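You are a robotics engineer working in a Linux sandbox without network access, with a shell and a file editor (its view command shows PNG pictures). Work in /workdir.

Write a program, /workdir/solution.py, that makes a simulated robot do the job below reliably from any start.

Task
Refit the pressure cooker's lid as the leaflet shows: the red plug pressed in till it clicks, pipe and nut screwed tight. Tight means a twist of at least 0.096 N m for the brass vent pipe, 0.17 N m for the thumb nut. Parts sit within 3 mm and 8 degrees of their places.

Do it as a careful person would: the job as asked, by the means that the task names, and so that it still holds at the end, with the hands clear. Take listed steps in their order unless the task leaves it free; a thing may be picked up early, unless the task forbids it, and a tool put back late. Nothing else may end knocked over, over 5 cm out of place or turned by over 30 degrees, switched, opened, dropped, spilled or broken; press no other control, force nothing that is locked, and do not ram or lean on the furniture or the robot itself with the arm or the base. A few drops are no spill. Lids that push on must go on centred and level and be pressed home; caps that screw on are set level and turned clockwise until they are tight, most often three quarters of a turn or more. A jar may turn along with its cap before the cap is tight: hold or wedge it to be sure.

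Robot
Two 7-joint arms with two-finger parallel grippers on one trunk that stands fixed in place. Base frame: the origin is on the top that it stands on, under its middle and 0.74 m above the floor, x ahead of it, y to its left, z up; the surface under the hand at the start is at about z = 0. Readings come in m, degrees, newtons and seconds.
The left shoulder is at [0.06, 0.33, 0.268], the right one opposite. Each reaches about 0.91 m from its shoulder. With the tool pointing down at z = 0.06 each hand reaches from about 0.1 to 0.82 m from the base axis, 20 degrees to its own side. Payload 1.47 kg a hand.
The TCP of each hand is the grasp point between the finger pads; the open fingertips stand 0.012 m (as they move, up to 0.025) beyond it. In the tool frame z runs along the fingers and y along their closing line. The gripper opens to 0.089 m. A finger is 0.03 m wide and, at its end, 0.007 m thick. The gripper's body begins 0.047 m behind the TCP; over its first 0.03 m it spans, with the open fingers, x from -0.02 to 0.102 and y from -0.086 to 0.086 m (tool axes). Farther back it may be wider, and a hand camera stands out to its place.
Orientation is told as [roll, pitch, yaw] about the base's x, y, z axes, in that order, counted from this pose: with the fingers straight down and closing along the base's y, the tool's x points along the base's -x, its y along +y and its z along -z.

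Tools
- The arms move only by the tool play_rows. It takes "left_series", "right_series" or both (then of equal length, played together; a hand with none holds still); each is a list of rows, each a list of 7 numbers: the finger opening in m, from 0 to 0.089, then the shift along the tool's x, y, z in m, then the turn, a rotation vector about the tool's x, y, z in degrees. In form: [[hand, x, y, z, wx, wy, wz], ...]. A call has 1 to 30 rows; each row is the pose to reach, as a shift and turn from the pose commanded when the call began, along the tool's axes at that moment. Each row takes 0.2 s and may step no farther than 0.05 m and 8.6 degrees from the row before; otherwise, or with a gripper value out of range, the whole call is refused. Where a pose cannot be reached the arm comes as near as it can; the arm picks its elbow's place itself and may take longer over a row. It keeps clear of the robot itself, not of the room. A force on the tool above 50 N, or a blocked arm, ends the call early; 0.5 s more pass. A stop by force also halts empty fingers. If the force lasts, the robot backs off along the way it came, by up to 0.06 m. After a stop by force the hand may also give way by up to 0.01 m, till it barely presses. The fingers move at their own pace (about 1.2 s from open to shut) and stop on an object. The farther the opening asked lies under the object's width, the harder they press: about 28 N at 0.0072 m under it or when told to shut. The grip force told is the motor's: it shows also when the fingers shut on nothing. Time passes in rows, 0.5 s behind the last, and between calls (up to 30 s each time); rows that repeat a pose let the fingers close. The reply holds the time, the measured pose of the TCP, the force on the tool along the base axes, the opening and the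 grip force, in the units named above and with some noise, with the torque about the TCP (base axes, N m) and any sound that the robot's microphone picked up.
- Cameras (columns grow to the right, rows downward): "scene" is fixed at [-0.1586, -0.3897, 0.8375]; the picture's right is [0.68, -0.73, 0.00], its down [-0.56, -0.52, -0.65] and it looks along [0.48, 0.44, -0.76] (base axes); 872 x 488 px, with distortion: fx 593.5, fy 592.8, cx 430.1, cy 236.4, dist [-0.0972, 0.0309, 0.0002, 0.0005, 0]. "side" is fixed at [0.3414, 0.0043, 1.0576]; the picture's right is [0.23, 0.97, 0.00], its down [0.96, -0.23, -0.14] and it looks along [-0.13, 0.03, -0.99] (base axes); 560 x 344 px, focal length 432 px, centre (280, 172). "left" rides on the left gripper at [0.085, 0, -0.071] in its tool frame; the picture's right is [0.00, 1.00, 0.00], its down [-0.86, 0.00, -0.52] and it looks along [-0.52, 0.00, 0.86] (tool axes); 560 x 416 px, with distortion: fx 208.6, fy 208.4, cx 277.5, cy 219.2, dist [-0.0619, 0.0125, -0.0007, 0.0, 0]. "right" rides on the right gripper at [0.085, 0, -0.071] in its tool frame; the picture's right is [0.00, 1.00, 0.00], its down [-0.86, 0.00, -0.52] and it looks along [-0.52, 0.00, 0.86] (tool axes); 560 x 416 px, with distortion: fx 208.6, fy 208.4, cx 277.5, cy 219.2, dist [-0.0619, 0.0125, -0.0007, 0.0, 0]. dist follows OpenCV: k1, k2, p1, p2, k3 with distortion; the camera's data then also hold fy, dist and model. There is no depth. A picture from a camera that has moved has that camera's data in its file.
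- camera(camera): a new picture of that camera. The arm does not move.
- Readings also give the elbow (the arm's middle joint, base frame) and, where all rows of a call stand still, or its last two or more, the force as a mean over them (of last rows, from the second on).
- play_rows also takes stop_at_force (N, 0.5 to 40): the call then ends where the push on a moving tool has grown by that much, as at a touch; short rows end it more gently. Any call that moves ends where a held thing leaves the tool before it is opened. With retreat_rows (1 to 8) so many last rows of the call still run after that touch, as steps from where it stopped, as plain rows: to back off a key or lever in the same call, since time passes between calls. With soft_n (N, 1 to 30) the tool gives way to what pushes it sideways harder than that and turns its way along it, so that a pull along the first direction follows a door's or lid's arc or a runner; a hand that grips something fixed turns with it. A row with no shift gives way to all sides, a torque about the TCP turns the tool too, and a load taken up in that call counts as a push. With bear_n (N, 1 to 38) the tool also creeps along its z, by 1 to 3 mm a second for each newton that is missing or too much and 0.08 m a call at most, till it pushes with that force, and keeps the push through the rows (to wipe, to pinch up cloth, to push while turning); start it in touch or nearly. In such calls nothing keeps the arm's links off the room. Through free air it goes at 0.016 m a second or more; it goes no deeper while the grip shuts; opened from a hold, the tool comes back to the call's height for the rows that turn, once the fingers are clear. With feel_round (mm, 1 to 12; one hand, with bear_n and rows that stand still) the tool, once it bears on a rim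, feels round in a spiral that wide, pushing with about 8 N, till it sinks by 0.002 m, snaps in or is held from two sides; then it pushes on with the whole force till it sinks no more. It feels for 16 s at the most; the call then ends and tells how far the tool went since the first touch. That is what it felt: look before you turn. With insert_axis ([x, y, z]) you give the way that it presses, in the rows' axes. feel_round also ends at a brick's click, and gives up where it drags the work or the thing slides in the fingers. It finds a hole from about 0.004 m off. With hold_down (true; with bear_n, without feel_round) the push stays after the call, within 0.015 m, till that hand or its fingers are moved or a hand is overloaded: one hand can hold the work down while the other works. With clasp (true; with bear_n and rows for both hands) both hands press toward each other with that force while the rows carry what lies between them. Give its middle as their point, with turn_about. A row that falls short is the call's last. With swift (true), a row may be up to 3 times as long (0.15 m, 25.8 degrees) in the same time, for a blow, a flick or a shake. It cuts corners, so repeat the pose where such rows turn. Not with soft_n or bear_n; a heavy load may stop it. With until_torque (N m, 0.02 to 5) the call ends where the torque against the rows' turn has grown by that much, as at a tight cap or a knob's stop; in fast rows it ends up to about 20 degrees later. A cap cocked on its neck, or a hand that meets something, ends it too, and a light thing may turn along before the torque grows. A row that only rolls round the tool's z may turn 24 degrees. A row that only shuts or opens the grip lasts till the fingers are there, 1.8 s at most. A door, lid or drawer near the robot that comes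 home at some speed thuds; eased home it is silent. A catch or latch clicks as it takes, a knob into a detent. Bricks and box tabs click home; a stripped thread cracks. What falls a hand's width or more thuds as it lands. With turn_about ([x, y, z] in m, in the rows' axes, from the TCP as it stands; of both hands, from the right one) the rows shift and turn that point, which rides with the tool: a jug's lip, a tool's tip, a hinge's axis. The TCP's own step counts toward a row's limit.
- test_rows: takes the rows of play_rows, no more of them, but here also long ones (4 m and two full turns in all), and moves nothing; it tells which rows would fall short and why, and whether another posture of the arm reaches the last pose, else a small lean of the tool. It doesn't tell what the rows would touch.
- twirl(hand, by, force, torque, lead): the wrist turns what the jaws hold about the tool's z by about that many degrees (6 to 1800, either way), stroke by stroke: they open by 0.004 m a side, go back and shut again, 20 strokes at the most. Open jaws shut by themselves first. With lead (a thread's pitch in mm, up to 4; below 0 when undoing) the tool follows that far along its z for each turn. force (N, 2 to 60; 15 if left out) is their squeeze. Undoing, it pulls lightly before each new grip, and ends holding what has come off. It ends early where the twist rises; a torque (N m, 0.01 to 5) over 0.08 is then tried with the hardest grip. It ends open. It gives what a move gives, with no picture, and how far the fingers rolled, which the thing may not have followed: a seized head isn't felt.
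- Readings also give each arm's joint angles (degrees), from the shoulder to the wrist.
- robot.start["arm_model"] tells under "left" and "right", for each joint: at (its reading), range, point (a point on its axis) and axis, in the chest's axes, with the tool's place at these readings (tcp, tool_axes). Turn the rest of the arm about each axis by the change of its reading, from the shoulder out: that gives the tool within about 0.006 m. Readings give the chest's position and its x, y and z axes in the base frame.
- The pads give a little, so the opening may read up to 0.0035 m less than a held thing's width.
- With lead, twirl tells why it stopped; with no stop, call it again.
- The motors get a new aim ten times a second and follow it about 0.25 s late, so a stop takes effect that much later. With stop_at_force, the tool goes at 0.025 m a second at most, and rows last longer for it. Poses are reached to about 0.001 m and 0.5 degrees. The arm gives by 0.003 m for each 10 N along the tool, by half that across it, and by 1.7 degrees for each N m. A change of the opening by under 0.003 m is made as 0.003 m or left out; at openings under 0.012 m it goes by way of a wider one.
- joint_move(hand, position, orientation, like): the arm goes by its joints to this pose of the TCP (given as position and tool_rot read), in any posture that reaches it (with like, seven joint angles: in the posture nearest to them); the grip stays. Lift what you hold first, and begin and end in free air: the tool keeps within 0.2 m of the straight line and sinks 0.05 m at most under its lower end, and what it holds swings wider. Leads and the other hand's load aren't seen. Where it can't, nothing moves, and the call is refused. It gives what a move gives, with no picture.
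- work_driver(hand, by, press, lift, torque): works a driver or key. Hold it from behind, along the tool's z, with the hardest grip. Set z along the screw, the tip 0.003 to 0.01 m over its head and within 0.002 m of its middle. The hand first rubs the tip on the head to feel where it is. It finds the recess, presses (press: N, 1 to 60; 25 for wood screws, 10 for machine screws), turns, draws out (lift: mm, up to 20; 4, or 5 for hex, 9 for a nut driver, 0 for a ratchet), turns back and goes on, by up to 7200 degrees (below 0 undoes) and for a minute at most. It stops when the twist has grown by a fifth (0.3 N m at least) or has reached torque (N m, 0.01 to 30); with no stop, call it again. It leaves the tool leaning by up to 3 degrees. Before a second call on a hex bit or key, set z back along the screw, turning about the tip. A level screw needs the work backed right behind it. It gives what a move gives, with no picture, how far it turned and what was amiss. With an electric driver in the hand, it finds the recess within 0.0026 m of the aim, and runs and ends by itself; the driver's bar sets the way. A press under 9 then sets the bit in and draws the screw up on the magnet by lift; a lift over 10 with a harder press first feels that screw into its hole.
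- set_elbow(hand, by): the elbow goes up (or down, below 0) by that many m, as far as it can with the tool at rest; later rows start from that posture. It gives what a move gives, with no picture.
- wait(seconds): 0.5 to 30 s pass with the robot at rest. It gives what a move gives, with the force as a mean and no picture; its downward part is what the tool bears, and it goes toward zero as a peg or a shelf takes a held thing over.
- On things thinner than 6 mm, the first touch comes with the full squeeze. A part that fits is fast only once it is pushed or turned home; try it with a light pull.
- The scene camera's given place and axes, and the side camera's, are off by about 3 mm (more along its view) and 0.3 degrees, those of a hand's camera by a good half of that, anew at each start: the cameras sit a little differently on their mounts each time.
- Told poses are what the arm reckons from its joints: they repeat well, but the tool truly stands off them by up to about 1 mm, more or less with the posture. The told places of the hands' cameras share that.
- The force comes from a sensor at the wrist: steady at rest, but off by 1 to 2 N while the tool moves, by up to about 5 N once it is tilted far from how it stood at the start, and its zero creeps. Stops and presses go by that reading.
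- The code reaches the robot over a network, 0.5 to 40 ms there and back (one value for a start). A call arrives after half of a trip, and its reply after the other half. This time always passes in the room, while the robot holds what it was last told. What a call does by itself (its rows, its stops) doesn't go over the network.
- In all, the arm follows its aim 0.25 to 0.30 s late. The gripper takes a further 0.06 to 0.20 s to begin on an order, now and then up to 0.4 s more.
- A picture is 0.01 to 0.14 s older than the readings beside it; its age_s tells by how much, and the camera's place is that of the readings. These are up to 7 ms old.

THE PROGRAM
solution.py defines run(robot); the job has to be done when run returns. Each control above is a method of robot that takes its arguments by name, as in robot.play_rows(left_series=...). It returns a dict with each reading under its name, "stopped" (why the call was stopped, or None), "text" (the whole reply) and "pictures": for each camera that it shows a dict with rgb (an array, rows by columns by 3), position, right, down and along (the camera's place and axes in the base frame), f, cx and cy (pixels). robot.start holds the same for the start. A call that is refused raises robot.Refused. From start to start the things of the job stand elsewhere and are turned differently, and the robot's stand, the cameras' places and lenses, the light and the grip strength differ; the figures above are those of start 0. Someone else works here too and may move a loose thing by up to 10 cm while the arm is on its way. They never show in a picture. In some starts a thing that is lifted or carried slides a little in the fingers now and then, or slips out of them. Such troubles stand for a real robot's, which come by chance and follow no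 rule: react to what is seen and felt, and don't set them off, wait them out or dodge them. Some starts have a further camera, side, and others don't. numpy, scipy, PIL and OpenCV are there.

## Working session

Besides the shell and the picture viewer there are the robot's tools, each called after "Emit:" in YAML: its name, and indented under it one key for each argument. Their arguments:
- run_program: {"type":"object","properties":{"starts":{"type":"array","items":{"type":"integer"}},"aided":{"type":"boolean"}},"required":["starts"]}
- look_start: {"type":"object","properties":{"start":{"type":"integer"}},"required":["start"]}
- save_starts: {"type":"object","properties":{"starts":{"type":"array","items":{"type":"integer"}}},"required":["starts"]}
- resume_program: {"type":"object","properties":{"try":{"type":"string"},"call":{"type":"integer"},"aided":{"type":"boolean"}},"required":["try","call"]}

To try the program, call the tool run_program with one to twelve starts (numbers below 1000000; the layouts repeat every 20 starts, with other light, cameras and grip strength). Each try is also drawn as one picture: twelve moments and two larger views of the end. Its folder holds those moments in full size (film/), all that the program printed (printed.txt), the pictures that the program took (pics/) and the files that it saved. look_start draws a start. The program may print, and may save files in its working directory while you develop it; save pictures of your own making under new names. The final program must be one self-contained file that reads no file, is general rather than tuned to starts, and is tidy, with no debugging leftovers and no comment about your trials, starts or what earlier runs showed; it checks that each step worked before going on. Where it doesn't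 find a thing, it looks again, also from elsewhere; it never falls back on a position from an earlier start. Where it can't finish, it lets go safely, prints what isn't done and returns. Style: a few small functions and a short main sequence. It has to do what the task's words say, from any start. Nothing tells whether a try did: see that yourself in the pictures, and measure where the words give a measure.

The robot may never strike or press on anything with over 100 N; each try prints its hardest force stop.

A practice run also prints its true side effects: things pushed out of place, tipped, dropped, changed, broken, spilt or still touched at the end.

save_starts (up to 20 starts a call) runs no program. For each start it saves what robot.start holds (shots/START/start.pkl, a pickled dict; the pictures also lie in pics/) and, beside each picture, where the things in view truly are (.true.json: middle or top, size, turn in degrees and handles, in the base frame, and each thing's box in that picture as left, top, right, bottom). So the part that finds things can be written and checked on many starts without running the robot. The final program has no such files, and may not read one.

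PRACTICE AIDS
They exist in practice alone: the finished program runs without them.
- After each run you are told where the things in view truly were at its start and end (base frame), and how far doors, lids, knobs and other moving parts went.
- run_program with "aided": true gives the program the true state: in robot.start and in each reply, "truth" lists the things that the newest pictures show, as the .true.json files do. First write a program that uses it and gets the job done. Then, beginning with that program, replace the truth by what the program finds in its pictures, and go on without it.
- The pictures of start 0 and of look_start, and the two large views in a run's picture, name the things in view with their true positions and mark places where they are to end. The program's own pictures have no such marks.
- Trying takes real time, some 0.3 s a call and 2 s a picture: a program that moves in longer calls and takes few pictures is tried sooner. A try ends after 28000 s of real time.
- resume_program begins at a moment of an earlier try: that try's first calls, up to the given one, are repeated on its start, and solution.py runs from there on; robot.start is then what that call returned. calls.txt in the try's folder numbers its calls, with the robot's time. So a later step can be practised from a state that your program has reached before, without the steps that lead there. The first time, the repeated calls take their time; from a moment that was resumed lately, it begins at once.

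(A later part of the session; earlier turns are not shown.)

```bash
cd /workdir && cat p3.py
```

```text
# -------------------------------------------------------------------- table

CELL = 0.0025
GROUND = level_grid(np.arange(-0.2, 0.8, CELL), np.arange(-0.75, 0.75, CELL), 0)
SURE = 0.5      # the score from which a thing counts as found


def post(x, y, radius, top):
    return ring(x, y, top, radius, 16)[:, 0]


TRUNK = [post(0, 0, 0.057, 0.07), post(0, 0, 0.02, 1)]
BRACKET = box((-0.13, 0.077), (-0.026, 0.026), (0.113, 0.113))
BEHIND_ARMS = (GROUND[..., 0] < 0.03) & (np.abs(GROUND[..., 1]) > 0.3)


def cells(points):
    index = ((points[..., :2] - GROUND[0, 0, :2]) / CELL).round().astype(np.int32)
    return tuple(np.moveaxis(np.clip(index, 0, np.subtract(GROUND.shape[:2], 1)), -1, 0))


def disk(radius):
    return cv2.getStructuringElement(cv2.MORPH_ELLIPSE, (2 * round(radius / CELL) + 1,) * 2)


def footprint(points, margin=0):
    hull = cv2.convexHull(np.stack(cells(points)[::-1], -1).astype(np.int32))
    return cv2.dilate(cv2.fillConvexPoly(np.zeros(GROUND.shape[:2], np.uint8), hull, 1), disk(margin)) > 0


class Table:
    """Where the top is bare, where the things are and which are on the lid by now."""

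    def __init__(self, hands):
        self.bare = np.zeros(GROUND.shape[:2], bool)
        self.columns = TRUNK + [post(*hand.base, 0.068, 0.07) for hand in hands]
        self.things, self.seated, self.met = {}, [], set()
        self.lid = Lid(self.seated)
        self.shapes = {**SHAPES, 'lid': self.lid}

    def seat(self, name):
        return self.lid.seat(name, self.things['lid'])

    def outlines(self, *without):
        """The solids of all known things but these, of the lid's bosses and of the robot, as points."""
        poses, solids = dict(self.things), list(self.columns)
        if 'lid' in poses:
            poses.update({name: self.seat(name) for name in self.seated})
            solids += [placed(marks[:, 0] + self.lid.foot, poses['lid']) for marks in self.lid.posts]
        return solids + [placed(points, pose) for name, pose in poses.items() if name not in without
                         for points, _ in self.shapes[name].solids]

    def learn(self, views, afresh=False):
        if afresh:
            self.bare[:], self.met = False, set()
        for view in views:
            self.bare |= view.sample('table', GROUND)[0] > 0.6

    def beyond(self):
        """How far each cell lies behind the front of the leaflet or the wall."""
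        covered = cv2.morphologyEx(np.uint8(~self.bare), cv2.MORPH_CLOSE, disk(0.005))
        covered = cv2.morphologyEx(covered, cv2.MORPH_OPEN, disk(0.022)) * (GROUND[..., 0] > 0.3)
        labels = ndimage.label(covered)[0]
        return CELL * np.cumsum(np.maximum.accumulate(labels == labels[-1, 0]), axis=0)

    def heights(self, without=None):
        behind = self.beyond()
        front = GROUND[np.argmax(behind[:, np.abs(GROUND[0, :, 1]) < 0.3] > 0, axis=0).min(), 0, 0]
        clutter = cv2.morphologyEx(np.uint8(~self.bare), cv2.MORPH_OPEN, disk(CELL))
        heights = np.maximum(0.02 * clutter, np.minimum(0.01 * (behind > 0) + 1.5 * behind, 0.28))
        heights[GROUND[..., 0] > front + 0.19] = 1
        for points in self.outlines(without) + [BRACKET]:
            heights = np.maximum(heights, footprint(points) * points[:, 2].max())
        return heights.astype(np.float32)

    def floor(self, name, spots):
        """The height on which a thing would rest at these spots."""
        if name == 'lid':
            return 0
        return LID_TOP * (np.linalg.norm(spots[..., :2] - self.things['lid'][:2], axis=-1) < 0.074)

    def likely_spots(self, name, views):
        """Where the views show patches of a thing's colours and size that nothing else explains."""
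        shape = self.shapes[name]
        allowed = cv2.erode(np.uint8(footprint(GROUND[self.bare])), disk(0.02)) > 0
        allowed &= ((self.beyond() == 0) | (name == 'lid')) & ~BEHIND_ARMS
        for points in self.outlines(name, 'lid'):
            allowed &= ~footprint(points, 0.004)
        grid = GROUND[::2, ::2].copy()
        levels = [shape.height / 2] + [1.7 * shape.radius] * (name in ('nut', 'weight'))
        for colour, level in product(shape.colours, levels):
            grid[..., 2] = self.floor(name, grid) + level
            share, in_sight = np.sum([view.sample(colour, grid) for view in views], axis=0)
            votes, scale = share / (in_sight + 0.5), (shape.radius + shape.size / 4) / (3 * CELL)
            blobs = ndimage.gaussian_filter(votes, 0.7 * scale) - ndimage.gaussian_filter(votes, 2 * scale)
            blobs *= (blobs == ndimage.maximum_filter(blobs, 5)) * allowed[::2, ::2]
            yield from grid.reshape(-1, 3)[np.argsort(-blobs, axis=None)[:4], :2]

    def find(self, name, views):
        """Look for a thing where it was last seen, then all over; true if it was found."""
        shape, last = self.shapes[name], self.things.pop(name, None)
        score, pose = 0, None
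        if last is not None:
            score, pose = measure(shape, views, last[:2], last[2] - shape.rest(last[4]), last[3:])
        if score < SURE + 0.1:
            score, pose = best_of([(score, pose)] + [
                measure(shape, views, spot, self.floor(name, spot), (0, 90 * (name == 'pipe')))
                for spot in self.likely_spots(name, views)])
        if score >= SURE:
            self.things[name] = pose
            self.bare |= footprint(placed(shape.points, pose), 0 if name in self.met else 0.012)
            self.met.add(name)
        elif name == 'lid' and last is not None:
            self.things[name] = last
        return score >= SURE

    def free_spots(self, hand, name):
        """Places where this hand could put a part down and take it up well, the best first."""
        heights = self.heights(name)
        heights[footprint(placed(SHAPES['handle'].points, self.seat('handle')))] += 0.03
        room, headroom = (CELL * ndimage.distance_transform_edt(heights <= z)[::12, ::12] for z in (0, 0.068))
        spots = GROUND[::12, ::12, :2]
        away = lambda point: np.linalg.norm(spots - point[:2], axis=2)
        cost = (away(self.things['lid']) + 0.5 * away(self.things.get(name, hand.pose))
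                + 2 * np.abs(away(hand.base) - 0.33)
                + 8 * np.maximum(0.05 + SHAPES[name].size / 2 - room, 0) + 4 * np.maximum(0.15 - headroom, 0))
        usable = room > 0.015 + SHAPES[name].size / 2
        return spots[usable][np.argsort(cost[usable])]


# ----------------------------------------------------------------- planning

HOVER = 0.075       # how far back from a grip the hand looks at the part
TIPPED = 105        # the pitch at which an upside-down part is let go, to fall on its side
LEANS = [(0, 0), (0, 0.008), (0, -0.008), (0, 0.0125), (0, -0.0125),      # lean and shift of a grip
         (20, -0.008), (35, -0.008), (50, -0.008), (-20, 0.008), (-35, 0.008)]
THIN_ENDS = {'plug': [(-0.019, 0.0094)], 'pin': [(-0.019, 0.006)], 'pipe': [(0.0195, 0.006), (-0.0265, 0.008)]}
# A part's way to a goal: the grip, the part's width there, the fingers' opening,
# and the part's pose before and after they shut.
Move = namedtuple('Move', 'grip width gap rest part goal stroke', defaults=[None, 0])


class Space:
    """Tells where a hand has room."""

    def __init__(self, heights):
        self.levels = [cv2.dilate(heights, disk(margin)) for margin in (0.0025, 0.005, 0.01, 0.02)]

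    def above(self, points, poses, level, by):
        points = np.concatenate([placed(points, pose) for pose in poses])
        return np.all(points[:, 2] > self.levels[level][cells(points)] + by)

    def room(self, poses, gap):
        """0 if the hand would touch something, up to 4 with ample room."""
        if not self.above(HAND_BODY, poses, 2, 0.008):
            return 0
        fingers = np.concatenate(finger_boxes(gap))
        return sum(self.above(fingers, poses, level, 0.001) for level in range(4))

    def route(self, hand, start, end, gap, load=None):
        """Legs up, across and down again, as low as is safe; None if there is no way."""
        points = np.concatenate([HAND_BODY, *finger_boxes(gap)] + ([] if load is None else [load]))
        for draw, height in product((0, 0.8), np.arange(0.13, 0.38, 0.04)):
            up, over = (np.r_[pose[:2], max(pose[2], height), pose[3:]] for pose in (start, end))
            across = hand.swing(up, over, draw)
            if self.above(points, across, 2, 0.018):
                legs = [steps(start, up), across, steps(over, end)]
                if self.room(legs[2], gap):
                    return [leg for leg, a, b in zip(legs, (start, up, over), (up, over, end)) if np.any(a != b)]


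def opening(width):
    return max(width, 0.012) + 0.014


def hover(grip):
    return shifted(grip, [0, 0, HOVER])


def holds(name, pose, centred):
    """Ways to hold a part: the fingers' middle on it, their yaws to it and the width that they span."""
    shape, width = SHAPES[name], PARTS[name].width
    if name == 'handle':
        spans = [(-0.05, width)] + [(x, 0.031) for x in (0, -0.025, 0.04) if not centred]
        return [([x, 0, 0], (0, 180), span) for x, span in spans]
    if pose[4] != 90:
        return [([0, 0, 0], range(0, 360, 15 if centred else 30), width)]
    widest = np.mean(max(shape.barrels)[1:])
    return ([([0, 0, widest], (0, 180), width), ([0, 0, 0], (90, 270), shape.height)]
            + [([0, 0, z], (0, 180), span) for z, span in THIN_ENDS.get(name, [])])


def plain_grips(name, pose, centred=False, skews=(0,)):
    """Grips across a part as it rests: upright and centred, or also leaning and shifted.
    Fingers that are set askew turn the part as they shut."""
    floor, moves = pose[2] - SHAPES[name].rest(pose[4]), []
    bite = PARTS[name].bite if pose[4] == 0 else 0.003
    for (point, yaws, width), skew in product(holds(name, pose, centred), skews):
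        pivot = shifted(pose, point)
        part = carried(pose, pivot, turned(pivot, skew))
        gaps = opening(width) + np.array([0.022] if skew else [0, -0.008])
        for yaw, (lean, shift) in product(yaws, LEANS[:1] if centred or width < 0.01 else LEANS):
            level = floor + max(bite, 0.003 + 0.007 * abs(np.sin(np.radians(lean))))
            grip = shifted(np.r_[pivot[:2], level, part[3] + yaw, lean], [shift, 0, TIP])
            moves += [Move(grip, width, gap, pose, part) for gap in gaps]
    return moves


def corner_grip(name, pose, x, z, lean, width):
    """A leaning grip with the fingers' low corner at a point given in the part's frame."""
    corner = np.r_[placed([x, 0, z], pose), pose[3], lean]
    return Move(shifted(corner, [-0.015, 0, TIP]), width, opening(width), pose, pose)


def righting_grips(name, pose):
    """Grips on the top end of a lying part, from which the hand can stand it on its foot."""
    shape = SHAPES[name]
    along, lean, width = (0.035, 50, 0.006) if name == 'pipe' else (0.0175, 59, PARTS[name].width)
    return [corner_grip(name, pose, shape.radius - 0.002, along - shape.height / 2, lean, width)]


def tipping_grips(name, pose):
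    """Grips on an upside-down part, from which the hand can lay it on its side."""
    low = SHAPES[name].height / 2 - 0.002
    return [corner_grip(name, turned(pose, by), -0.002, low, 55, PARTS[name].width) for by in range(0, 360, 20)]


def next_grips(name, pose):
    """The grips that bring a part a step nearer to its seat."""
    return {0: partial(plain_grips, centred=True), 90: righting_grips, 180: tipping_grips}[pose[4]](name, pose)


def seat_goals(table, hand, name, move):
    """Ways to hold the part in its seat; for a screw, with the stroke that the wrist has there."""
    seat = raised(table.seat(name), PARTS[name].proud)
    if name == 'handle':
        return [move._replace(goal=seat)]
    facing = lambda twist: np.r_[seat[:3], hand.bearing(seat) + 180 + twist - move.grip[3] + move.part[3], 0]
    strokes = (180, 120, 72) if PARTS[name].torque else (0,)
    return [move._replace(goal=facing(middle + stroke / 2), stroke=stroke)
            for stroke in strokes for middle in (0, 30, -30, 60, -60, 90, -90)]


def resting_goals(table, hand, name, move, pitch):
    """Ways to put the part down on a free spot, with the hand or a lying part crosswise to the arm."""
    for spot, twist in product(table.free_spots(hand, name)[:60], (90, -90)):
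        yaw = hand.bearing(spot) + 180 + twist - (move.grip[3] - move.part[3]) * (pitch != 90)
        goal = np.r_[spot, SHAPES[name].rest(pitch), yaw, pitch]
        tips = placed([[-0.015, 0, -TIP], [0.015, 0, -TIP]], carried(move.grip, move.part, goal))
        yield move._replace(goal=raised(goal, max(0.002 - tips[:, 2].min(), 0)))


def at_rest(name, goal):
    """How a part will rest once it is let go at a goal over the table."""
    pitch = 90 if goal[4] == TIPPED else goal[4]
    return np.r_[goal[:2], SHAPES[name].rest(pitch), goal[3], pitch]


def held_points(name, move):
    return (placed(SHAPES[name].points, move.part) - move.grip[:3]) @ axes(move.grip)


def delivery(space, hand, name, move, start):
    """Legs that bring a held part from start into its goal, or None."""
    down = hand.wound(carried(move.grip, move.part, move.goal))
    turn = steps(down, turned(down, -move.stroke))
    if not (hand.at_ease(down) and hand.at_ease(turn[-1])):
        return None
    over = raised(down, HOVER)
    if not space.room(turn + steps(down, over, 0.02) + steps(down, hover(down), 0.02), opening(move.width)):
        return None
    if move.goal[2] < LID_TOP and not ranked(space, hand, next_grips(name, at_rest(name, move.goal))):
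        return None
    legs = space.route(hand, start, over, move.width, held_points(name, move))
    return None if legs is None else legs + [steps(over, down), turn]


def ranked(space, hand, moves):
    """Of these grips, the best with room for each way to hold the hand; the very best first."""
    found = []
    for move in moves:
        grip = hand.wound(move.grip)
        room = hand.at_ease(grip) and space.room(steps(hover(grip), grip, 0.015), move.gap)
        if room:
            cost = ((0, 2, 1, 0.3, 0)[room] + abs(hand.twist(grip)) / 150 + abs(grip[4]) / 25
                    + 140 * (opening(move.width) - move.gap) + 20 * np.linalg.norm(grip[:2] - move.part[:2]))
            found.append((cost, move._replace(grip=grip)))
    best = {}
    for _, move in sorted(found, key=lambda entry: entry[0]):
        best.setdefault((*move.grip[3:].round(), move.width), move)
    return list(best.values())


def first_goal(space, hand, name, moves, start, legs=()):
    """The first of these moves that the arm can carry out from start, after the given legs."""
    ways = ((move, delivery(space, hand, name, move, start)) for move in moves)
    for move, way in islice(filter(lambda entry: entry[1], ways), 10):
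        if hand.can_follow([*legs, *way]):
            return move


def reachable(space, hand, moves):
    """Those of these grips that the arm can get to, each with the legs there and back up."""
    for move in moves:
        start = hover(move.grip)
        legs = space.route(hand, hand.pose, start, move.gap)
        if legs is not None and hand.can_follow(legs + [steps(start, move.grip)]):
            yield move, legs + [steps(start, move.grip), [start]]
```

```bash
cd /workdir && cat p4.py; cat dbg.py; cat lg.sh mk.sh sub.py
```

```text
# ---------------------------------------------------------------------- job

LOOKOUTS = [(0.27, 0.22, 0.26), (0.26, 0.08, 0.22), (0.3, 0.38, 0.22)]


class Job:
    def __init__(self, robot):
        self.robot = robot
        self.hands = [Hand(robot, 'left'), Hand(robot, 'right')]
        self.table = Table(self.hands)
        self.table.learn(self.view(hand, robot.start['pictures'][hand.name]) for hand in self.hands)
        self.held = None        # hand, name and move of the part that was taken last
        self.missed = []        # grips that did not work

    # looking

    def view(self, hand, picture=None):
        picture = picture or hand.picture()
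        solids = finger_boxes(hand.width) + ([] if hand.load is None else [hand.load])
        return View(picture, hand.mount, [placed(points, hand.pose) for points in solids])

    def look_round(self, hand, spot, twists):
        """Views from one spot with the wrist turned by these angles."""
        self.make_room(hand)
        views = []
        for twist in twists if hand.twist(hand.pose) > 0 else twists[::-1]:
            self.travel(hand, np.r_[spot, hand.bearing(spot) + 180 + twist, 0])
            views.append(self.view(hand))
        return views

    def survey(self, wanted):
        """Look over the table, from further places if need be, till these things are found."""
        table, views = self.table, {}
        for lookout in LOOKOUTS:
            for hand in sorted(self.hands, key=Hand.parked):
                spot = np.multiply(lookout, [1, hand.side, 1])
                views.update(dict.fromkeys(self.look_round(hand, spot, (135, 45, -45, -135)), hand))
            table.learn(views)
            if table.find('lid', views) and not all(hand.mount.any() for hand in self.hands):
                for hand in sorted(self.hands, key=Hand.parked):
                    self.tried(self.calibrate, hand)
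                for view, hand in views.items():
                    view.mounted(hand.mount)
                table.learn(views, afresh=True)
            missing = ['lid']
            if table.find('lid', views):
                loose = [name for name in ('plug', 'pipe', 'pin', 'handle', 'weight', 'nut') if name not in table.seated]
                missing = [name for name in loose if not table.find(name, views) and name in wanted]
            if not missing:
                return
        raise Setback(f'not found: {", ".join(missing)}')

    def calibrate(self, hand):
        """Measure how the hand's camera sits, from three views of the lid."""
        views = self.look_round(hand, np.r_[self.table.things['lid'][:2], 0.15], (110, 0, -110))
        if not self.table.find('lid', views):
            raise Setback('the lid is not where it was')
        hand.mount, self.table.things['lid'] = measure_mount(self.table.lid, views, self.table.things['lid'])

    def sight_lid(self, hand, view):
        """Measure the lid anew; if it has moved, look for it from higher up and return false."""
        lid = refine(self.table.lid, [view], self.table.things['lid'], 25)
        if agreement(self.table.lid, lid, [view]) > 0.45:
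            self.table.things['lid'] = lid
            return True
        if not self.table.find('lid', self.look_round(hand, np.r_[hand.pose[:2], 0.27], (90, 0, -90))):
            raise Setback('the lid is not where it was')
        return False

    # moving

    def travel(self, hand, pose, name=None):
        """Take the hand through free air to a pose; name is the part that it goes to."""
        if 'lid' in self.table.things:
            legs = Space(self.table.heights(name)).route(hand, hand.pose, pose, hand.width, hand.load)
        else:
            up = np.r_[hand.pose[:2], max(hand.pose[2], 0.26), hand.pose[3:]]
            legs = [steps(hand.pose, up), hand.swing(up, pose)]
        if legs is None:
            raise Setback(f'no free way for the {hand.name} hand')
        hand.move(legs)

    def park(self, hand):
        if not hand.parked():
            self.travel(hand, hand.parking())
            hand.straighten()

    def make_room(self, hand):
        for other in self.hands:
            if other is not hand:
                self.park(other)

    def options(self, name, aside):
        """Grips and goals for a part: to its seat, else onto its foot, else to a better place."""
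        pose = self.table.things[name]
        if pose[4]:
            yield next_grips(name, pose), partial(resting_goals, pitch=0 if pose[4] == 90 else TIPPED)
        elif not aside:
            yield next_grips(name, pose), seat_goals
        yield plain_grips(name, pose), partial(resting_goals, pitch=pose[4])
        if name == 'handle':
            yield plain_grips(name, pose, skews=(30, -30)), partial(resting_goals, pitch=0)

    def plan(self, name, aside):
        """A hand and the best move that it can make with the part."""
        spot = self.table.things[name][:2]
        awkward = lambda hand: abs(np.linalg.norm(spot - hand.base) - 0.25) + 0.08 * hand.parked()
        space = Space(self.table.heights(name))
        for grips, goals in self.options(name, aside):
            for hand in sorted(self.hands, key=awkward):
                moves = [move for move in ranked(space, hand, grips)
                         if not any(alike(move.grip, grip) for grip in self.missed)]
                if moves:
                    self.make_room(hand)
                for move, legs in islice(reachable(space, hand, moves), 3):
                    move = first_goal(space, hand, name, goals(self.table, hand, name, move), hover(move.grip), legs)
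                    if move:
                        return hand, move
        raise Setback(f'the {name} is out of reach')

    # handling

    def pick(self, hand, name, move):
        """Go to a part, look and take it; returns the move as made, or None if it needs a new plan."""
        hand.grip(move.gap)
        self.travel(hand, hover(move.grip), name)
        views = [self.view(hand)]
        self.table.learn(views)
        self.table.things[name] = move.rest
        if not self.table.find(name, views):
            raise Setback(f'the {name} is not where it was')
        seen = self.table.things[name]
        seen[3] = move.rest[3] + wrap(seen[3] - move.rest[3])
        grip = carried(move.grip, move.rest, seen)
        if not (alike(seen, move.rest)
                and Space(self.table.heights(name)).room(steps(hover(grip), grip, 0.015), move.gap)):
            return None
        self.missed.append(grip)
        hand.settle(shifted(grip, [0, 0, 0.04]))
        if hand.feel(grip, 4):
            raise Setback(f'the fingers met something at the {name}')
        hand.settle(grip)
        move = move._replace(grip=hand.pose, part=carried(move.part, move.rest, seen))
        hand.grip(move.width - 0.005 if name in ('plug', 'pin', 'weight') else 0)
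        hand.load, self.held = held_points(name, move), (hand, name, move)
        del self.table.things[name]
        self.check_hold()
        self.missed.pop()
        hand.go(raised(hand.pose, 0.01))
        hand.go(hover(hand.pose))
        return move

    def check_hold(self):
        hand, name, move = self.held
        if not hand.holding() or abs(hand.width - move.width) > 0.004:
            raise Setback(f'the {name} is not in the fingers')

    def let_go(self):
        hand, _, move = self.held
        hand.grip(np.clip(hand.width + 0.006, move.gap, 0.089))
        hand.load = None
        hand.go(hover(hand.pose))

    def put_down(self, move):
        hand, name, _ = self.held
        down = hand.wound(carried(move.grip, move.part, move.goal))
        self.travel(hand, raised(down, HOVER))
        hand.go(raised(down, 0.015))
        if not hand.holding():
            raise Setback(f'the {name} is not in the fingers')
        hand.feel(raised(down, -0.001), 4)
        self.let_go()
        self.table.things[name] = at_rest(name, move.goal)

    def fetch(self, name, aside=False):
        """Get a part into a hand, ready for its seat; or, with aside, just move it to a free spot."""
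        for _ in range(10):
            if name not in self.table.things or 'lid' not in self.table.things:
                self.survey([name])
            hand, move = self.plan(name, aside)
            if not hand.mount.any():
                self.calibrate(hand)
                continue
            move = self.pick(hand, name, move)
            if move and move.goal[2] > LID_TOP:
                return
            if move:
                self.put_down(move)
                if aside:
                    return
        raise Setback(f'no good grip on the {name}')

    def viewpoint(self, down):
        """Where to look from: over the seat, or beside the lid with the handle, which would hide it."""
        if self.held[1] != 'handle':
            return raised(down, HOVER)
        middle = np.r_[self.table.things['lid'][:2], down[2:]]
        sides = [shifted(middle, [0.035, side, HOVER + 0.005]) for side in (0.08, -0.08)]
        return min(sides, key=lambda pose: abs(pose[0] - 0.27))

    def aim(self):
        """Look at lid and part from over the seat; returns the hand's pose with the part resting there."""
        hand, name, move = self.held
        for _ in range(3):
            down = self.seated_hand()
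            self.travel(hand, self.viewpoint(down))
            self.check_hold()
            view, pose = self.view(hand), hand.pose
            if self.sight_lid(hand, view) and np.linalg.norm(self.seated_hand()[:2] - down[:2]) < 0.015:
                break
        else:
            raise Setback('the lid cannot be measured')
        expected = carried(move.part, move.grip, pose)
        reach = 0.0032 if name == 'handle' else 0.012, 0.0016
        along, across = offset(SHAPES[name], View(view.picture, hand.mount), expected, pose, reach)
        if abs(along) > 0.004:
            raise Setback(f'the {name} has slid in the fingers')
        down = shifted(self.seated_hand(), [-0.7 * along, -across, 0])
        if name == 'nut':
            stud = self.table.lid.stud(self.table.things['lid'])
            down[:2] += offset(STUD, view, stud, np.zeros(5), (0.0032, 0.0032))
        return down

    def seated_hand(self):
        hand, name, move = self.held
        seat = raised(self.table.seat(name), PARTS[name].proud)
        if name != 'handle':
            seat[3] = move.goal[3]
        return hand.wound(carried(move.grip, move.part, seat))

    def insert(self, down):
        """Lower the held part into its seat, feeling for the way in if it lands on the rim."""
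        hand, name, move = self.held
        drop = PARTS[name].depth - PARTS[name].proud
        high = lambda: hand.pose[2] > down[2] + 0.2 * drop + 0.001
        hand.go(raised(down, HOVER))
        hand.settle(raised(down, drop + 0.004))
        hand.feel(raised(down, -0.004), 3)
        if high() or PARTS[name].torque:
            hand.roll([0] * 10, bear_n=6)
        if high():
            hand.roll([0] * 10, bear_n=7, feel_round=3)
        sunk = hand.pose[2] < down[2] - 0.0033
        if not (high() or sunk):
            return True
        hand.go(raised(hand.pose, HOVER))
        if sunk and name == 'nut':      # it looks alike both ways up, but takes the thread one way only
            self.held = hand, name, move._replace(part=np.r_[move.part[:4], 180])
            raise Setback('the nut is upside down')
        return False

    def touch(self, hand, name):
        """Bring the shut fingertips down on a seated part; returns how high it stands over its place."""
        top = np.r_[raised(self.table.seat(name), SHAPES[name].height / 2 + TIP)[:3], hand.pose[3], 0]
        hand.grip(0)
        hand.go(raised(top, 0.02))
        hand.feel(raised(top, -0.005), 2.5)
        return hand.pose[2] - top[2]

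    def press_home(self, hand):
        for force in (15, 25, 32, 38, 38):
            if 'snap' not in hand.sounds and 'click' not in hand.sounds:
                hand.roll([0] * 4, bear_n=force)
        return 'snap' in hand.sounds or 'click' in hand.sounds

    def regrip(self, pose):
        """Open, turn back to a pose and shut again; returns the wrist's reading with no twist on it."""
        hand, name, _ = self.held
        hand.grip(PARTS[name].width + 0.008)
        back = hand.pose[3] - pose[3]
        hand.roll(np.linspace(0, back, int(abs(back) / 22) + 2)[1:])
        hand.settle(pose)
        zero = hand.moment[2]
        hand.grip(0)
        self.check_hold()
        return zero

    def tighten(self, pose):
        """Turn on slowly, pressing the lid down, till the twist is well over what the part needs."""
        hand, name, _ = self.held
        for press in (10, 14, 18, 14):
            zero, twist = self.regrip(pose), 0
            for _ in range(5):
                hand.roll([1.5, 3, 4.5], bear_n=press)
                if hand.pose[2] < pose[2] - 0.004:
                    break
                twist = hand.moment[2] - zero
                if twist > 1.25 * PARTS[name].torque:
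                    return True
            if twist < 0.05:
                break
        return False

    def screw(self):
        """Run the part down its thread stroke by stroke, and tighten it."""
        hand, name, move = self.held
        level = PARTS[name].seat[2] + PARTS[name].bite + TIP + 0.0028
        start = np.r_[hand.pose[:2], level, hand.pose[3], 0]
        if hand.gap > 0:
            self.regrip(start)
        for _ in range(3600 // move.stroke):
            stopped = hand.roll(np.arange(6, move.stroke + 1, 6), bear_n=4, until_torque=0.09)
            if stopped and self.tighten(start):
                return
            self.regrip(start)
        raise Setback(f'the {name} does not get tight')

    def clear_for_handle(self):
        """Move the nut aside if the handle would come to lie over it."""
        nut = self.table.things.get('nut')
        covered = footprint(placed(SHAPES['handle'].points, self.table.seat('handle')), 0.04)
        if nut is not None and covered[cells(nut)]:
            self.fetch('nut', aside=True)

    def set_in(self, name):
        if name == 'handle':
            self.clear_for_handle()
        self.fetch(name)
        self.held[0].sounds = ''
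        if not (self.insert(self.aim()) or self.insert(self.aim())):
            raise Setback(f'the {name} does not go into its seat')
        self.table.seated.append(name)

    def come_back(self):
        """Bring the hand round the seated part again, to finish what a setback broke off."""
        hand, name, move = self.held
        self.make_room(hand)
        hand.grip(opening(move.width))
        for _ in range(2):
            self.travel(hand, raised(self.seated_hand(), HOVER))
            self.sight_lid(hand, self.view(hand))
        hand.go(raised(self.seated_hand(), 0.04))
        if hand.feel(self.seated_hand()):
            raise Setback(f'the fingers met something at the {name}')
        hand.load = held_points(name, move)

    def check_seated(self):
        """Feel that the part stands at its height; the plug is then pressed home."""
        hand, name, _ = self.held
        excess = self.touch(hand, name) - 0.001 * (name == 'plug')
        clicked = name != 'plug' or (abs(excess) < 0.003 and self.press_home(hand))
        hand.go(hover(hand.pose))
        if excess < -0.003 or (excess > 0.003 and not PARTS[name].torque):
            self.table.seated.remove(name)
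            self.table.things[name] = raised(self.table.seat(name), max(excess, 0))
        if abs(excess) > 0.003 or not clicked:
            raise Setback(f'the {name} is not home')

    def fit(self, name):
        if name in self.table.seated:
            self.come_back()
        else:
            self.set_in(name)
        if PARTS[name].torque:
            self.screw()
        self.let_go()
        if name != 'handle':
            self.check_seated()

    def recover(self):
        """Get the hands empty and up again after a setback."""
        if self.held and self.held[0].load is not None:
            hand, name, move = self.held
            if name in self.table.seated or not hand.holding() or hand.pose[2] < move.grip[2] + 0.005:
                self.let_go()
            else:
                goals = resting_goals(self.table, hand, name, move, move.part[4])
                self.put_down(first_goal(Space(self.table.heights()), hand, name, goals, hand.pose)
                              or move._replace(goal=move.part))
        for hand in self.hands:
            if hand.pose[2] < 0.095:
                hand.go(hover(hand.pose))

    def withdraw(self, hand):
        if hand.load is not None:
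            self.let_go()
        self.park(hand)

    def tried(self, step, *args):
        """Make a step; if it meets a setback, say so and return false."""
        try:
            step(*args)
        except (Setback, self.robot.Refused) as setback:
            print(f'Setback: {setback}')
            return False
        return True

    def persist(self, name):
        """Fit a part, beginning afresh after each setback; true once it is home."""
        for _ in range(8):
            if self.tried(self.fit, name):
                return True
            self.tried(self.recover) or self.tried(self.recover)
            self.tried(self.survey, [name])
        return False


def run(robot):
    job, to_do = Job(robot), list(PARTS)
    job.tried(job.survey, PARTS)
    while to_do and job.persist(to_do[0]):
        to_do.pop(0)
    for hand in sorted(job.hands, key=Hand.parked):
        job.tried(job.withdraw, hand)
    print(f'Not done: {", ".join(to_do)}.' if to_do else 'The lid is refitted.')


# ---- development only
import pickle as _pk, time as _tm, traceback as _tb, functools as _ft
np.set_printoptions(precision=4, suppress=True, linewidth=200)
_S = {'truth': {}, 'views': [], 'calls': 0, 't': 0, 'tests': 0}
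_SHORT = {'small cooker lid': 'lid', 'yellow pressure pin': 'pin', 'valve weight': 'weight', 'black lid handle': 'handle',
          'red safety plug': 'plug', 'brass vent pipe': 'pipe', 'thumb nut': 'nut', 'leaflet': 'leaflet', 'valve board': 'board'}
def _f(v):
    if isinstance(v, np.ndarray) and v.shape == (5,): return '[%.1f %.1f %.1f %.1f %.0f]' % (*(v[:3] * 1e3), *v[3:])
    if isinstance(v, Hand): return v.name[0].upper()
    if isinstance(v, Move): return 'Move(grip%s w%.0f/%.0f goal%s %d)' % (_f(v.grip), v.width * 1e3, v.gap * 1e3, _f(v.goal), v.stroke)
    if isinstance(v, tuple): return '(' + ' '.join(map(_f, v)) + ')'
    if isinstance(v, (float, np.floating)): return '%.4f' % v
    if isinstance(v, (list, View, dict)): return type(v).__name__
    return str(v)
def _tr(n):
    t = _S['truth'].get(n)
    return '' if not t else '<%s %.0f %.0f f%.0f y%.0f t%.0f>' % (n, t['centre'][0] * 1e3, t['centre'][1] * 1e3, t['foot_top_z'][0] * 1e3, t['yaw'], t['tilt'])
_L = []
def _log(*a): _L.append(' '.join(map(str, ('c%d t%.0f' % (_S['calls'], _S['t']), *a))))
class _Robot:
    def __init__(s, r): s.r = r; s.start = r.start; s.Refused = r.Refused
    def __getattr__(s, k):
        def call(**kw):
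            _S['calls'] += 1
            try: r = getattr(s.r, k)(**kw)
            except s.r.Refused as e:
                _log('REFUSED', k, str(e)[:150]); raise
            _S['t'] = r.get('time', _S['t'])
            if k == 'test_rows':
                _S['tests'] += 1
                if 'every row' not in r['text']: _log('  test:', r['text'][:130].replace('\n', ' '))
            if k == 'camera':
                _S['now'] = {_SHORT[t['name']]: t for t in r.get('truth') or []}; _S['truth'].update(_S['now'])
            _S['w'] = (r.get('left_finger_gap'), r.get('right_finger_gap'))
            if r.get('heard'): _log('HEARD', r['heard'])
            opts = {a: b for a, b in kw.items() if 'series' not in a}
            if k == 'play_rows' and (r['stopped'] or 'bear_n' in opts):
                h = 'left' if 'left_series' in kw else 'right'
                _log('    ', opts, (np.array(r[h + '_position']) * 1e3).round(1), r[h + '_tool_rot'][2], 'F', r[h + '_wrist_force'], 'Mz', r[h + '_moment'][2], 'gap', r[h + '_finger_gap'], (r['stopped'] or '').replace('stopped in row', 'r').replace(' (%s hand)' % h, '')[:40])
            return r
        return call
def _wrap(cls, name, extra=lambda *a: '', n=9):
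    fn = getattr(cls, name)
    def w(self, *a, **k):
        out = fn(self, *a, **k)
        _log(name, *map(_f, a[:n]), '->', _f(out), extra(self, *a))
        return out
    setattr(cls, name, w)
_view = Job.view
def _v(self, hand, picture=None):
    v = _view(self, hand, picture)
    _S['views'].append(dict(call=_S['calls'], hand=hand.name, picture={k: x for k, x in v.picture.items()}, pose=hand.pose, width=hand.width, mount=hand.mount,
                            load=hand.load, truth=_S.get('now'), things=dict(self.table.things), seated=list(self.table.seated), held=getattr(self,'held',None) and (self.held[1], tuple(self.held[2]))))
    return v
Job.view = _v
_measure = measure
def measure(*a):
    out = _measure(*a); _S.setdefault('scores', []).append(round(float(out[0]), 2)); return out
_wrap(Table, 'find', lambda s, n, v: '%s %s %s' % (_f(s.things.get(n)), _tr(n), _S.pop('scores', '')))
_wrap(Job, 'sight_lid', lambda s, h, v: '%s %s agree %.2f' % (_f(s.table.things['lid']), _tr('lid'), _S['ag']))
_agreement = agreement
def agreement(*a):
    _S['ag'] = _agreement(*a); return _S['ag']
_wrap(Job, 'calibrate', lambda s, h: '%s %s %s' % (h.mount, _f(s.table.things['lid']), _tr('lid')))
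_wrap(Job, 'plan')
_wrap(Job, 'pick', lambda s, h, n, m: 'w %.4f' % h.width, 2)
_wrap(Job, 'put_down', n=0)
_wrap(Job, 'aim', lambda s: _tr(s.held[1]) + _f(carried(s.held[2].part, s.held[2].grip, s.held[0].pose)) + ' off %s' % (_S['off'] * 1e3).round(1))
_wrap(Job, 'insert', lambda s, d: _f(s.held[0].pose))
_ho = offset
def offset(*a):
    out = _ho(*a)
    if a[0] is STUD: _log('stud', (out * 1e3).round(1)); return out
    _S['off'] = out
    if abs(out[0]) > .003: _log('off', out, _f(a[2]), [_tr(n) for n in SHAPES if SHAPES[n] is a[0]])
    return out
_wrap(Job, 'touch'); _wrap(Job, 'tighten'); _wrap(Job, 'fit')
_init = Setback.__init__
def _si(self, *a): _log('SETBACK', *a, _S.get('w')); _S.setdefault('sb', []).append('c%d %s' % (_S['calls'], a[0])); _init(self, *a)
Setback.__init__ = _si
_run = run
def run(robot):
    t0 = _tm.time()
    try: _run(_Robot(robot))
    except Exception: print(_tb.format_exc()[-1500:]); _S.setdefault('sb', []).append('CRASH')
    open('log.txt', 'w').write('\n'.join(_L) + '\n')
    _pk.dump(_S['views'], open('views.pkl', 'wb'))
    print('END calls %d tests %d t %.0f real %.0f' % (_S['calls'], _S['tests'], _S['t'], _tm.time() - t0), 'cpu %.0f' % _tm.process_time())
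#!/bin/bash
# lg.sh RUN [from] [n]: compact log
awk -v f=${2:-0} '{c=substr($1,2)+0} c>=f' runs/$1/log.txt | grep -v "  test:\|until_torque\|find [a-z]* dict -> True.*\[0.[6-9][0-9]*\]$" | sed 's/the commanded pose.*one//; s/r [0-9]*: the force on.*//; s/Move(grip/(/; s/ -> None//' | cut -c1-${W:-190} | head -${3:-60}
#!/bin/bash
cat "$@" > solution.py
def sub(f,*pairs):
    s=open(f).read()
    for a,b in zip(pairs[::2],pairs[1::2]):
        assert s.count(a)==1,(f,s.count(a),a)
        s=s.replace(a,b)
    open(f,'w').write(s)
```

```bash
cd /workdir && mkdir -p bak3 && cp p1.py p2.py p3.py p4.py dbg.py bak3/ && W=190 ./lg.sh 030_start13 290 70
```

```text
c291 t448 find lid list -> True [220.5 -108.6 13.2 -75.7 0] <lid 222 -108 f0 y-75 t0> [0.86]
c291 t448 sight_lid L View -> False [220.5 -108.6 13.2 -75.7 0] <lid 222 -108 f0 y-75 t0> agree 0.79
c295 t458 sight_lid L View -> True [220.4 -108.7 13.2 -75.8 0] <lid 222 -108 f0 y-75 t0> agree 0.78
c295 t458 aim -> [219.2 -108.5 69.5 200.6 0] <pipe 221 -109 f106 y121 t0>[221.2 -109.0 126.5 290.1 0] off [-0.6  0.4]
c300 t463      {'stop_at_force': 3} [ 218.9 -108.1   74.6] -159.5 F [-0.3, 0.6, -0.2] Mz 0.0 gap 0.0187 
c301 t466      {'bear_n': 6} [ 219.4 -109.3   74.6] -159.6 F [-0.5, 1.9, 6.0] Mz -0.01 gap 0.0187 
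c302 t483      {'bear_n': 7, 'feel_round': 3} [ 220.2 -107.4   71.3] -160.1 F [0.5, -2.8, 5.0] Mz 0.01 gap 0.0187 
c304 t484 insert [219.2 -108.5 69.5 200.6 0] -> False [220.0 -106.6 144.4 200.3 1]
c304 t484 SETBACK the pipe does not go into its seat (0.0187, 0.0)
c309 t490      {'stop_at_force': 4} [248.5  60.6  40.4] -144.6 F [-0.6, 0.6, 0.9] Mz 0.0 gap 0.0187 
c311 t492 put_down 
c344 t551 plan pipe False -> (L ([246.7 60.9 36.5 124.8 0] w19/33 goal[218.0 -103.3 51.5 380.0 0] 180)) 
c350 t559 find pipe list -> True [247.6 59.9 18.5 304.8 0] <pipe 249 61 f0 y136 t0> [0.8]
c358 t569 pick L pipe -> ([247.6 59.6 36.4 124.7 0] w19/33 goal[218.0 -103.3 51.5 380.0 0] 180) w 0.0187
c362 t573 sight_lid L View -> True [217.8 -103.3 13.2 -76.7 0] <lid 219 -103 f0 y-76 t0> agree 0.72
c362 t573 aim -> [218.6 -102.6 69.4 199.9 0] <pipe 218 -103 f107 y-149 t2>[217.7 -102.9 125.7 379.8 0] off [1.1 0.6]
c366 t578      {'stop_at_force': 3} [ 218.5 -102.9   69.2] -159.8 F [0.2, 1.1, 0.7] Mz 0.01 gap 0.0187 
c367 t581      {'bear_n': 6} [ 218.5 -102.9   69.2] -159.8 F [-1.1, 3.4, 5.5] Mz 0.01 gap 0.0187 
c367 t581 insert [218.6 -102.6 69.4 199.9 0] -> True [218.5 -102.9 69.2 200.2 0]
c416 t692      {'bear_n': 10} [ 218.7 -103.1   66.9] -164.3 F [-3.5, 3.2, 11.0] Mz 0.11 gap 0.0187 
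c417 t693      {'bear_n': 10} [ 219.5 -103.5   66.9] -168.8 F [-3.1, 4.4, 11.1] Mz 0.11 gap 0.0187 
c418 t694      {'bear_n': 10} [ 219.5 -103.4   66.7] -172.9 F [-1.8, 3.1, 10.4] Mz 0.09 gap 0.0187 
c419 t695      {'bear_n': 10} [ 219.5 -103.4   66.5] -177.5 F [-1.3, 2.7, 10.2] Mz 0.15 gap 0.0187 
c419 t695 tighten [218.5 -102.9 67.3 200.2 0] -> True 
c425 t702      {'stop_at_force': 2.5} [ 218.  -103.    89.2] -177.5 F [-0.1, 1.0, 0.5] Mz 0.0 gap 0.0 
c425 t702 touch L pipe -> -0.0008 
c426 t703 fit pipe 
c428 t703 plan weight False -> (L ([309.9 276.6 40.0 165.0 0] w29/43 goal[217.8 -103.3 66.0 -55.0 0] 0)) 
c433 t710 find weight list -> True [309.7 276.5 16.0 0.0 0] <weight 311 277 f0 y-14 t0> [0.82]
c443 t722 pick L weight -> ([310.1 276.4 39.6 165.1 0] w29/43 goal[217.8 -103.3 66.0 -55.0 0] 0) w 0.0300
c447 t727 sight_lid L View -> True [218.7 -104.0 13.2 -77.3 0] <lid 220 -104 f0 y-77 t0> agree 0.65
c447 t727 aim -> [219.3 -102.9 89.6 110.1 0] <weight 218 -104 f123 y-64 t0>[216.8 -103.1 140.6 -55.1 0] off [-1.8  0.8]
c450 t732      {'stop_at_force': 3} [ 219.3 -102.9   90.8] 110.0 F [-0.4, 0.8, 0.5] Mz -0.02 gap 0.0295 
c450 t732 insert [219.3 -102.9 89.6 110.1 0] -> True [219.3 -102.9 90.8 110.0 0]
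c455 t738      {'stop_at_force': 2.5} [ 218.5 -104.3  106.3] 110.1 F [0.3, 1.1, 0.6] Mz 0.0 gap 0.0 
c455 t738 touch L weight -> -0.0007 
c456 t739 fit weight 
c468 t747 plan handle False -> (R ([-4.1 -181.4 32.1 223.6 -35] w31/67 goal[400.0 -360.0 8.0 84.9 0] 0)) 
c474 t756 find handle list -> True [-9.5 -186.6 8.0 254.3 0] <handle -10 -187 f0 y-107 t0> [0.79]
c480 t764 pick R handle -> ([-3.6 -181.2 32.4 224.1 -35] w31/67 goal[400.0 -360.0 8.0 84.9 0] 0) w 0.0307
c485 t775      {'stop_at_force': 4} [ 399.  -368.6   34.1] 84.9 F [0.1, -0.1, 0.7] Mz 0.06 gap 0.03 
c487 t777 put_down 
c495 t782 plan handle False -> (R ([400.0 -360.0 28.0 84.9 0] w31/45 goal[400.0 -360.0 8.0 264.9 0] 0)) 
c500 t789 find handle list -> True [400.1 -354.4 8.0 84.9 0] <handle 400 -355 f0 y85 t0> [0.82]
c510 t801 pick R handle -> ([400.6 -355.1 27.6 85.2 0] w31/45 goal[400.0 -360.0 8.0 264.9 0] 0) w 0.0312
c512 t806 HEARD thud
c512 t806      {} [ 400.  -358.2  130. ] -148.7 F [0.4, 0.2, 0.3] Mz 0.0 gap 0.0 r 18: the held thing left the tool; the 
c512 t806 SETBACK the right hand did not get through: stopped in row 18 (right hand): the held thing left the tool;  (0.0, 0.0)
c541 t851 find handle dict -> True [394.4 -357.8 8.0 191.5 0] <handle 396 -359 f0 y-168 t0> [0.71, 0.0, 0.0, 0.0]
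c548 t864 plan handle False -> (R ([394.4 -357.8 28.0 191.5 0] w31/45 goal[400.0 -360.0 8.0 264.9 0] 0)) 
c553 t870 find handle list -> True [395.7 -358.2 8.0 191.1 0] <handle 396 -359 f0 y-168 t0> [0.81]
c555 t873      {'stop_at_force': 4} [ 396.5 -358.2   39.5] -168.8 F [0.4, 0.2, 0.6] Mz 0.01 gap 0.0447 
c555 t873 SETBACK the fingers met something at the handle (0.0, 0.0447)
c584 t917 find handle dict -> True [451.7 -363.3 8.0 192.4 0] <handle 454 -365 f0 y-167 t0> [0.6, 0.83, 0.0, 0.0, 0.0]
c590 t933 plan handle False -> (R ([451.7 -363.3 28.0 192.4 0] w31/45 goal[400.0 -360.0 8.0 264.9 0] 0)) 
c595 t939 find handle list -> True [453.6 -365.5 8.0 193.3 0] <handle 454 -365 f0 y-167 t0> [0.78]
c603 t948 pick R handle -> ([453.5 -365.4 28.4 193.4 0] w31/45 goal[400.0 -360.0 8.0 264.9 0] 0) w 0.0315
c610 t957 put_down 
c618 t963 plan handle False -> (R ([400.0 -360.0 28.0 84.9 0] w31/45 goal[400.0 -360.0 8.0 444.9 0] 0)) 
c623 t970 find handle list -> True [399.9 -360.4 8.0 264.7 0] <handle 400 -360 f0 y-95 t0> [0.81]
c631 t979 pick R handle -> ([400.0 -359.7 28.0 84.6 0] w31/45 goal[400.0 -360.0 8.0 444.9 0] 0) w 0.0312
c634 t986 HEARD thud
c634 t986      {} [ 400.1 -361.2  130.4] -95.2 F [0.3, 0.5, 0.3] Mz 0.0 gap 0.0 r 4: the held thing left the tool; the c
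c634 t986 SETBACK the right hand did not get through: stopped in row 4 (right hand): the held thing left the tool;  (0.0, 0.0)
c662 t1026 find handle dict -> True [400.0 -355.2 8.0 76.6 0] <handle 401 -357 f0 y76 t0> [0.79, 0.0, 0.0, 0.0]
c670 t1042 plan handle False -> (R ([400.0 -355.2 28.0 256.6 0] w31/45 goal[400.0 -360.0 8.0 84.9 0] 0)) 
c675 t1049 find handle list -> True [401.0 -355.7 8.0 76.0 0] <handle 401 -357 f0 y76 t0> [0.82]
c685 t1061 pick R handle -> ([400.8 -355.9 28.1 256.0 -0] w31/45 goal[400.0 -360.0 8.0 84.9 0] 0) w 0.0315
c690 t1066      {'stop_at_force': 4} [ 400.1 -360.3   28.6] -95.2 F [0.4, 0.2, 0.3] Mz 0.0 gap 0.0315 
c692 t1069 put_down 
```

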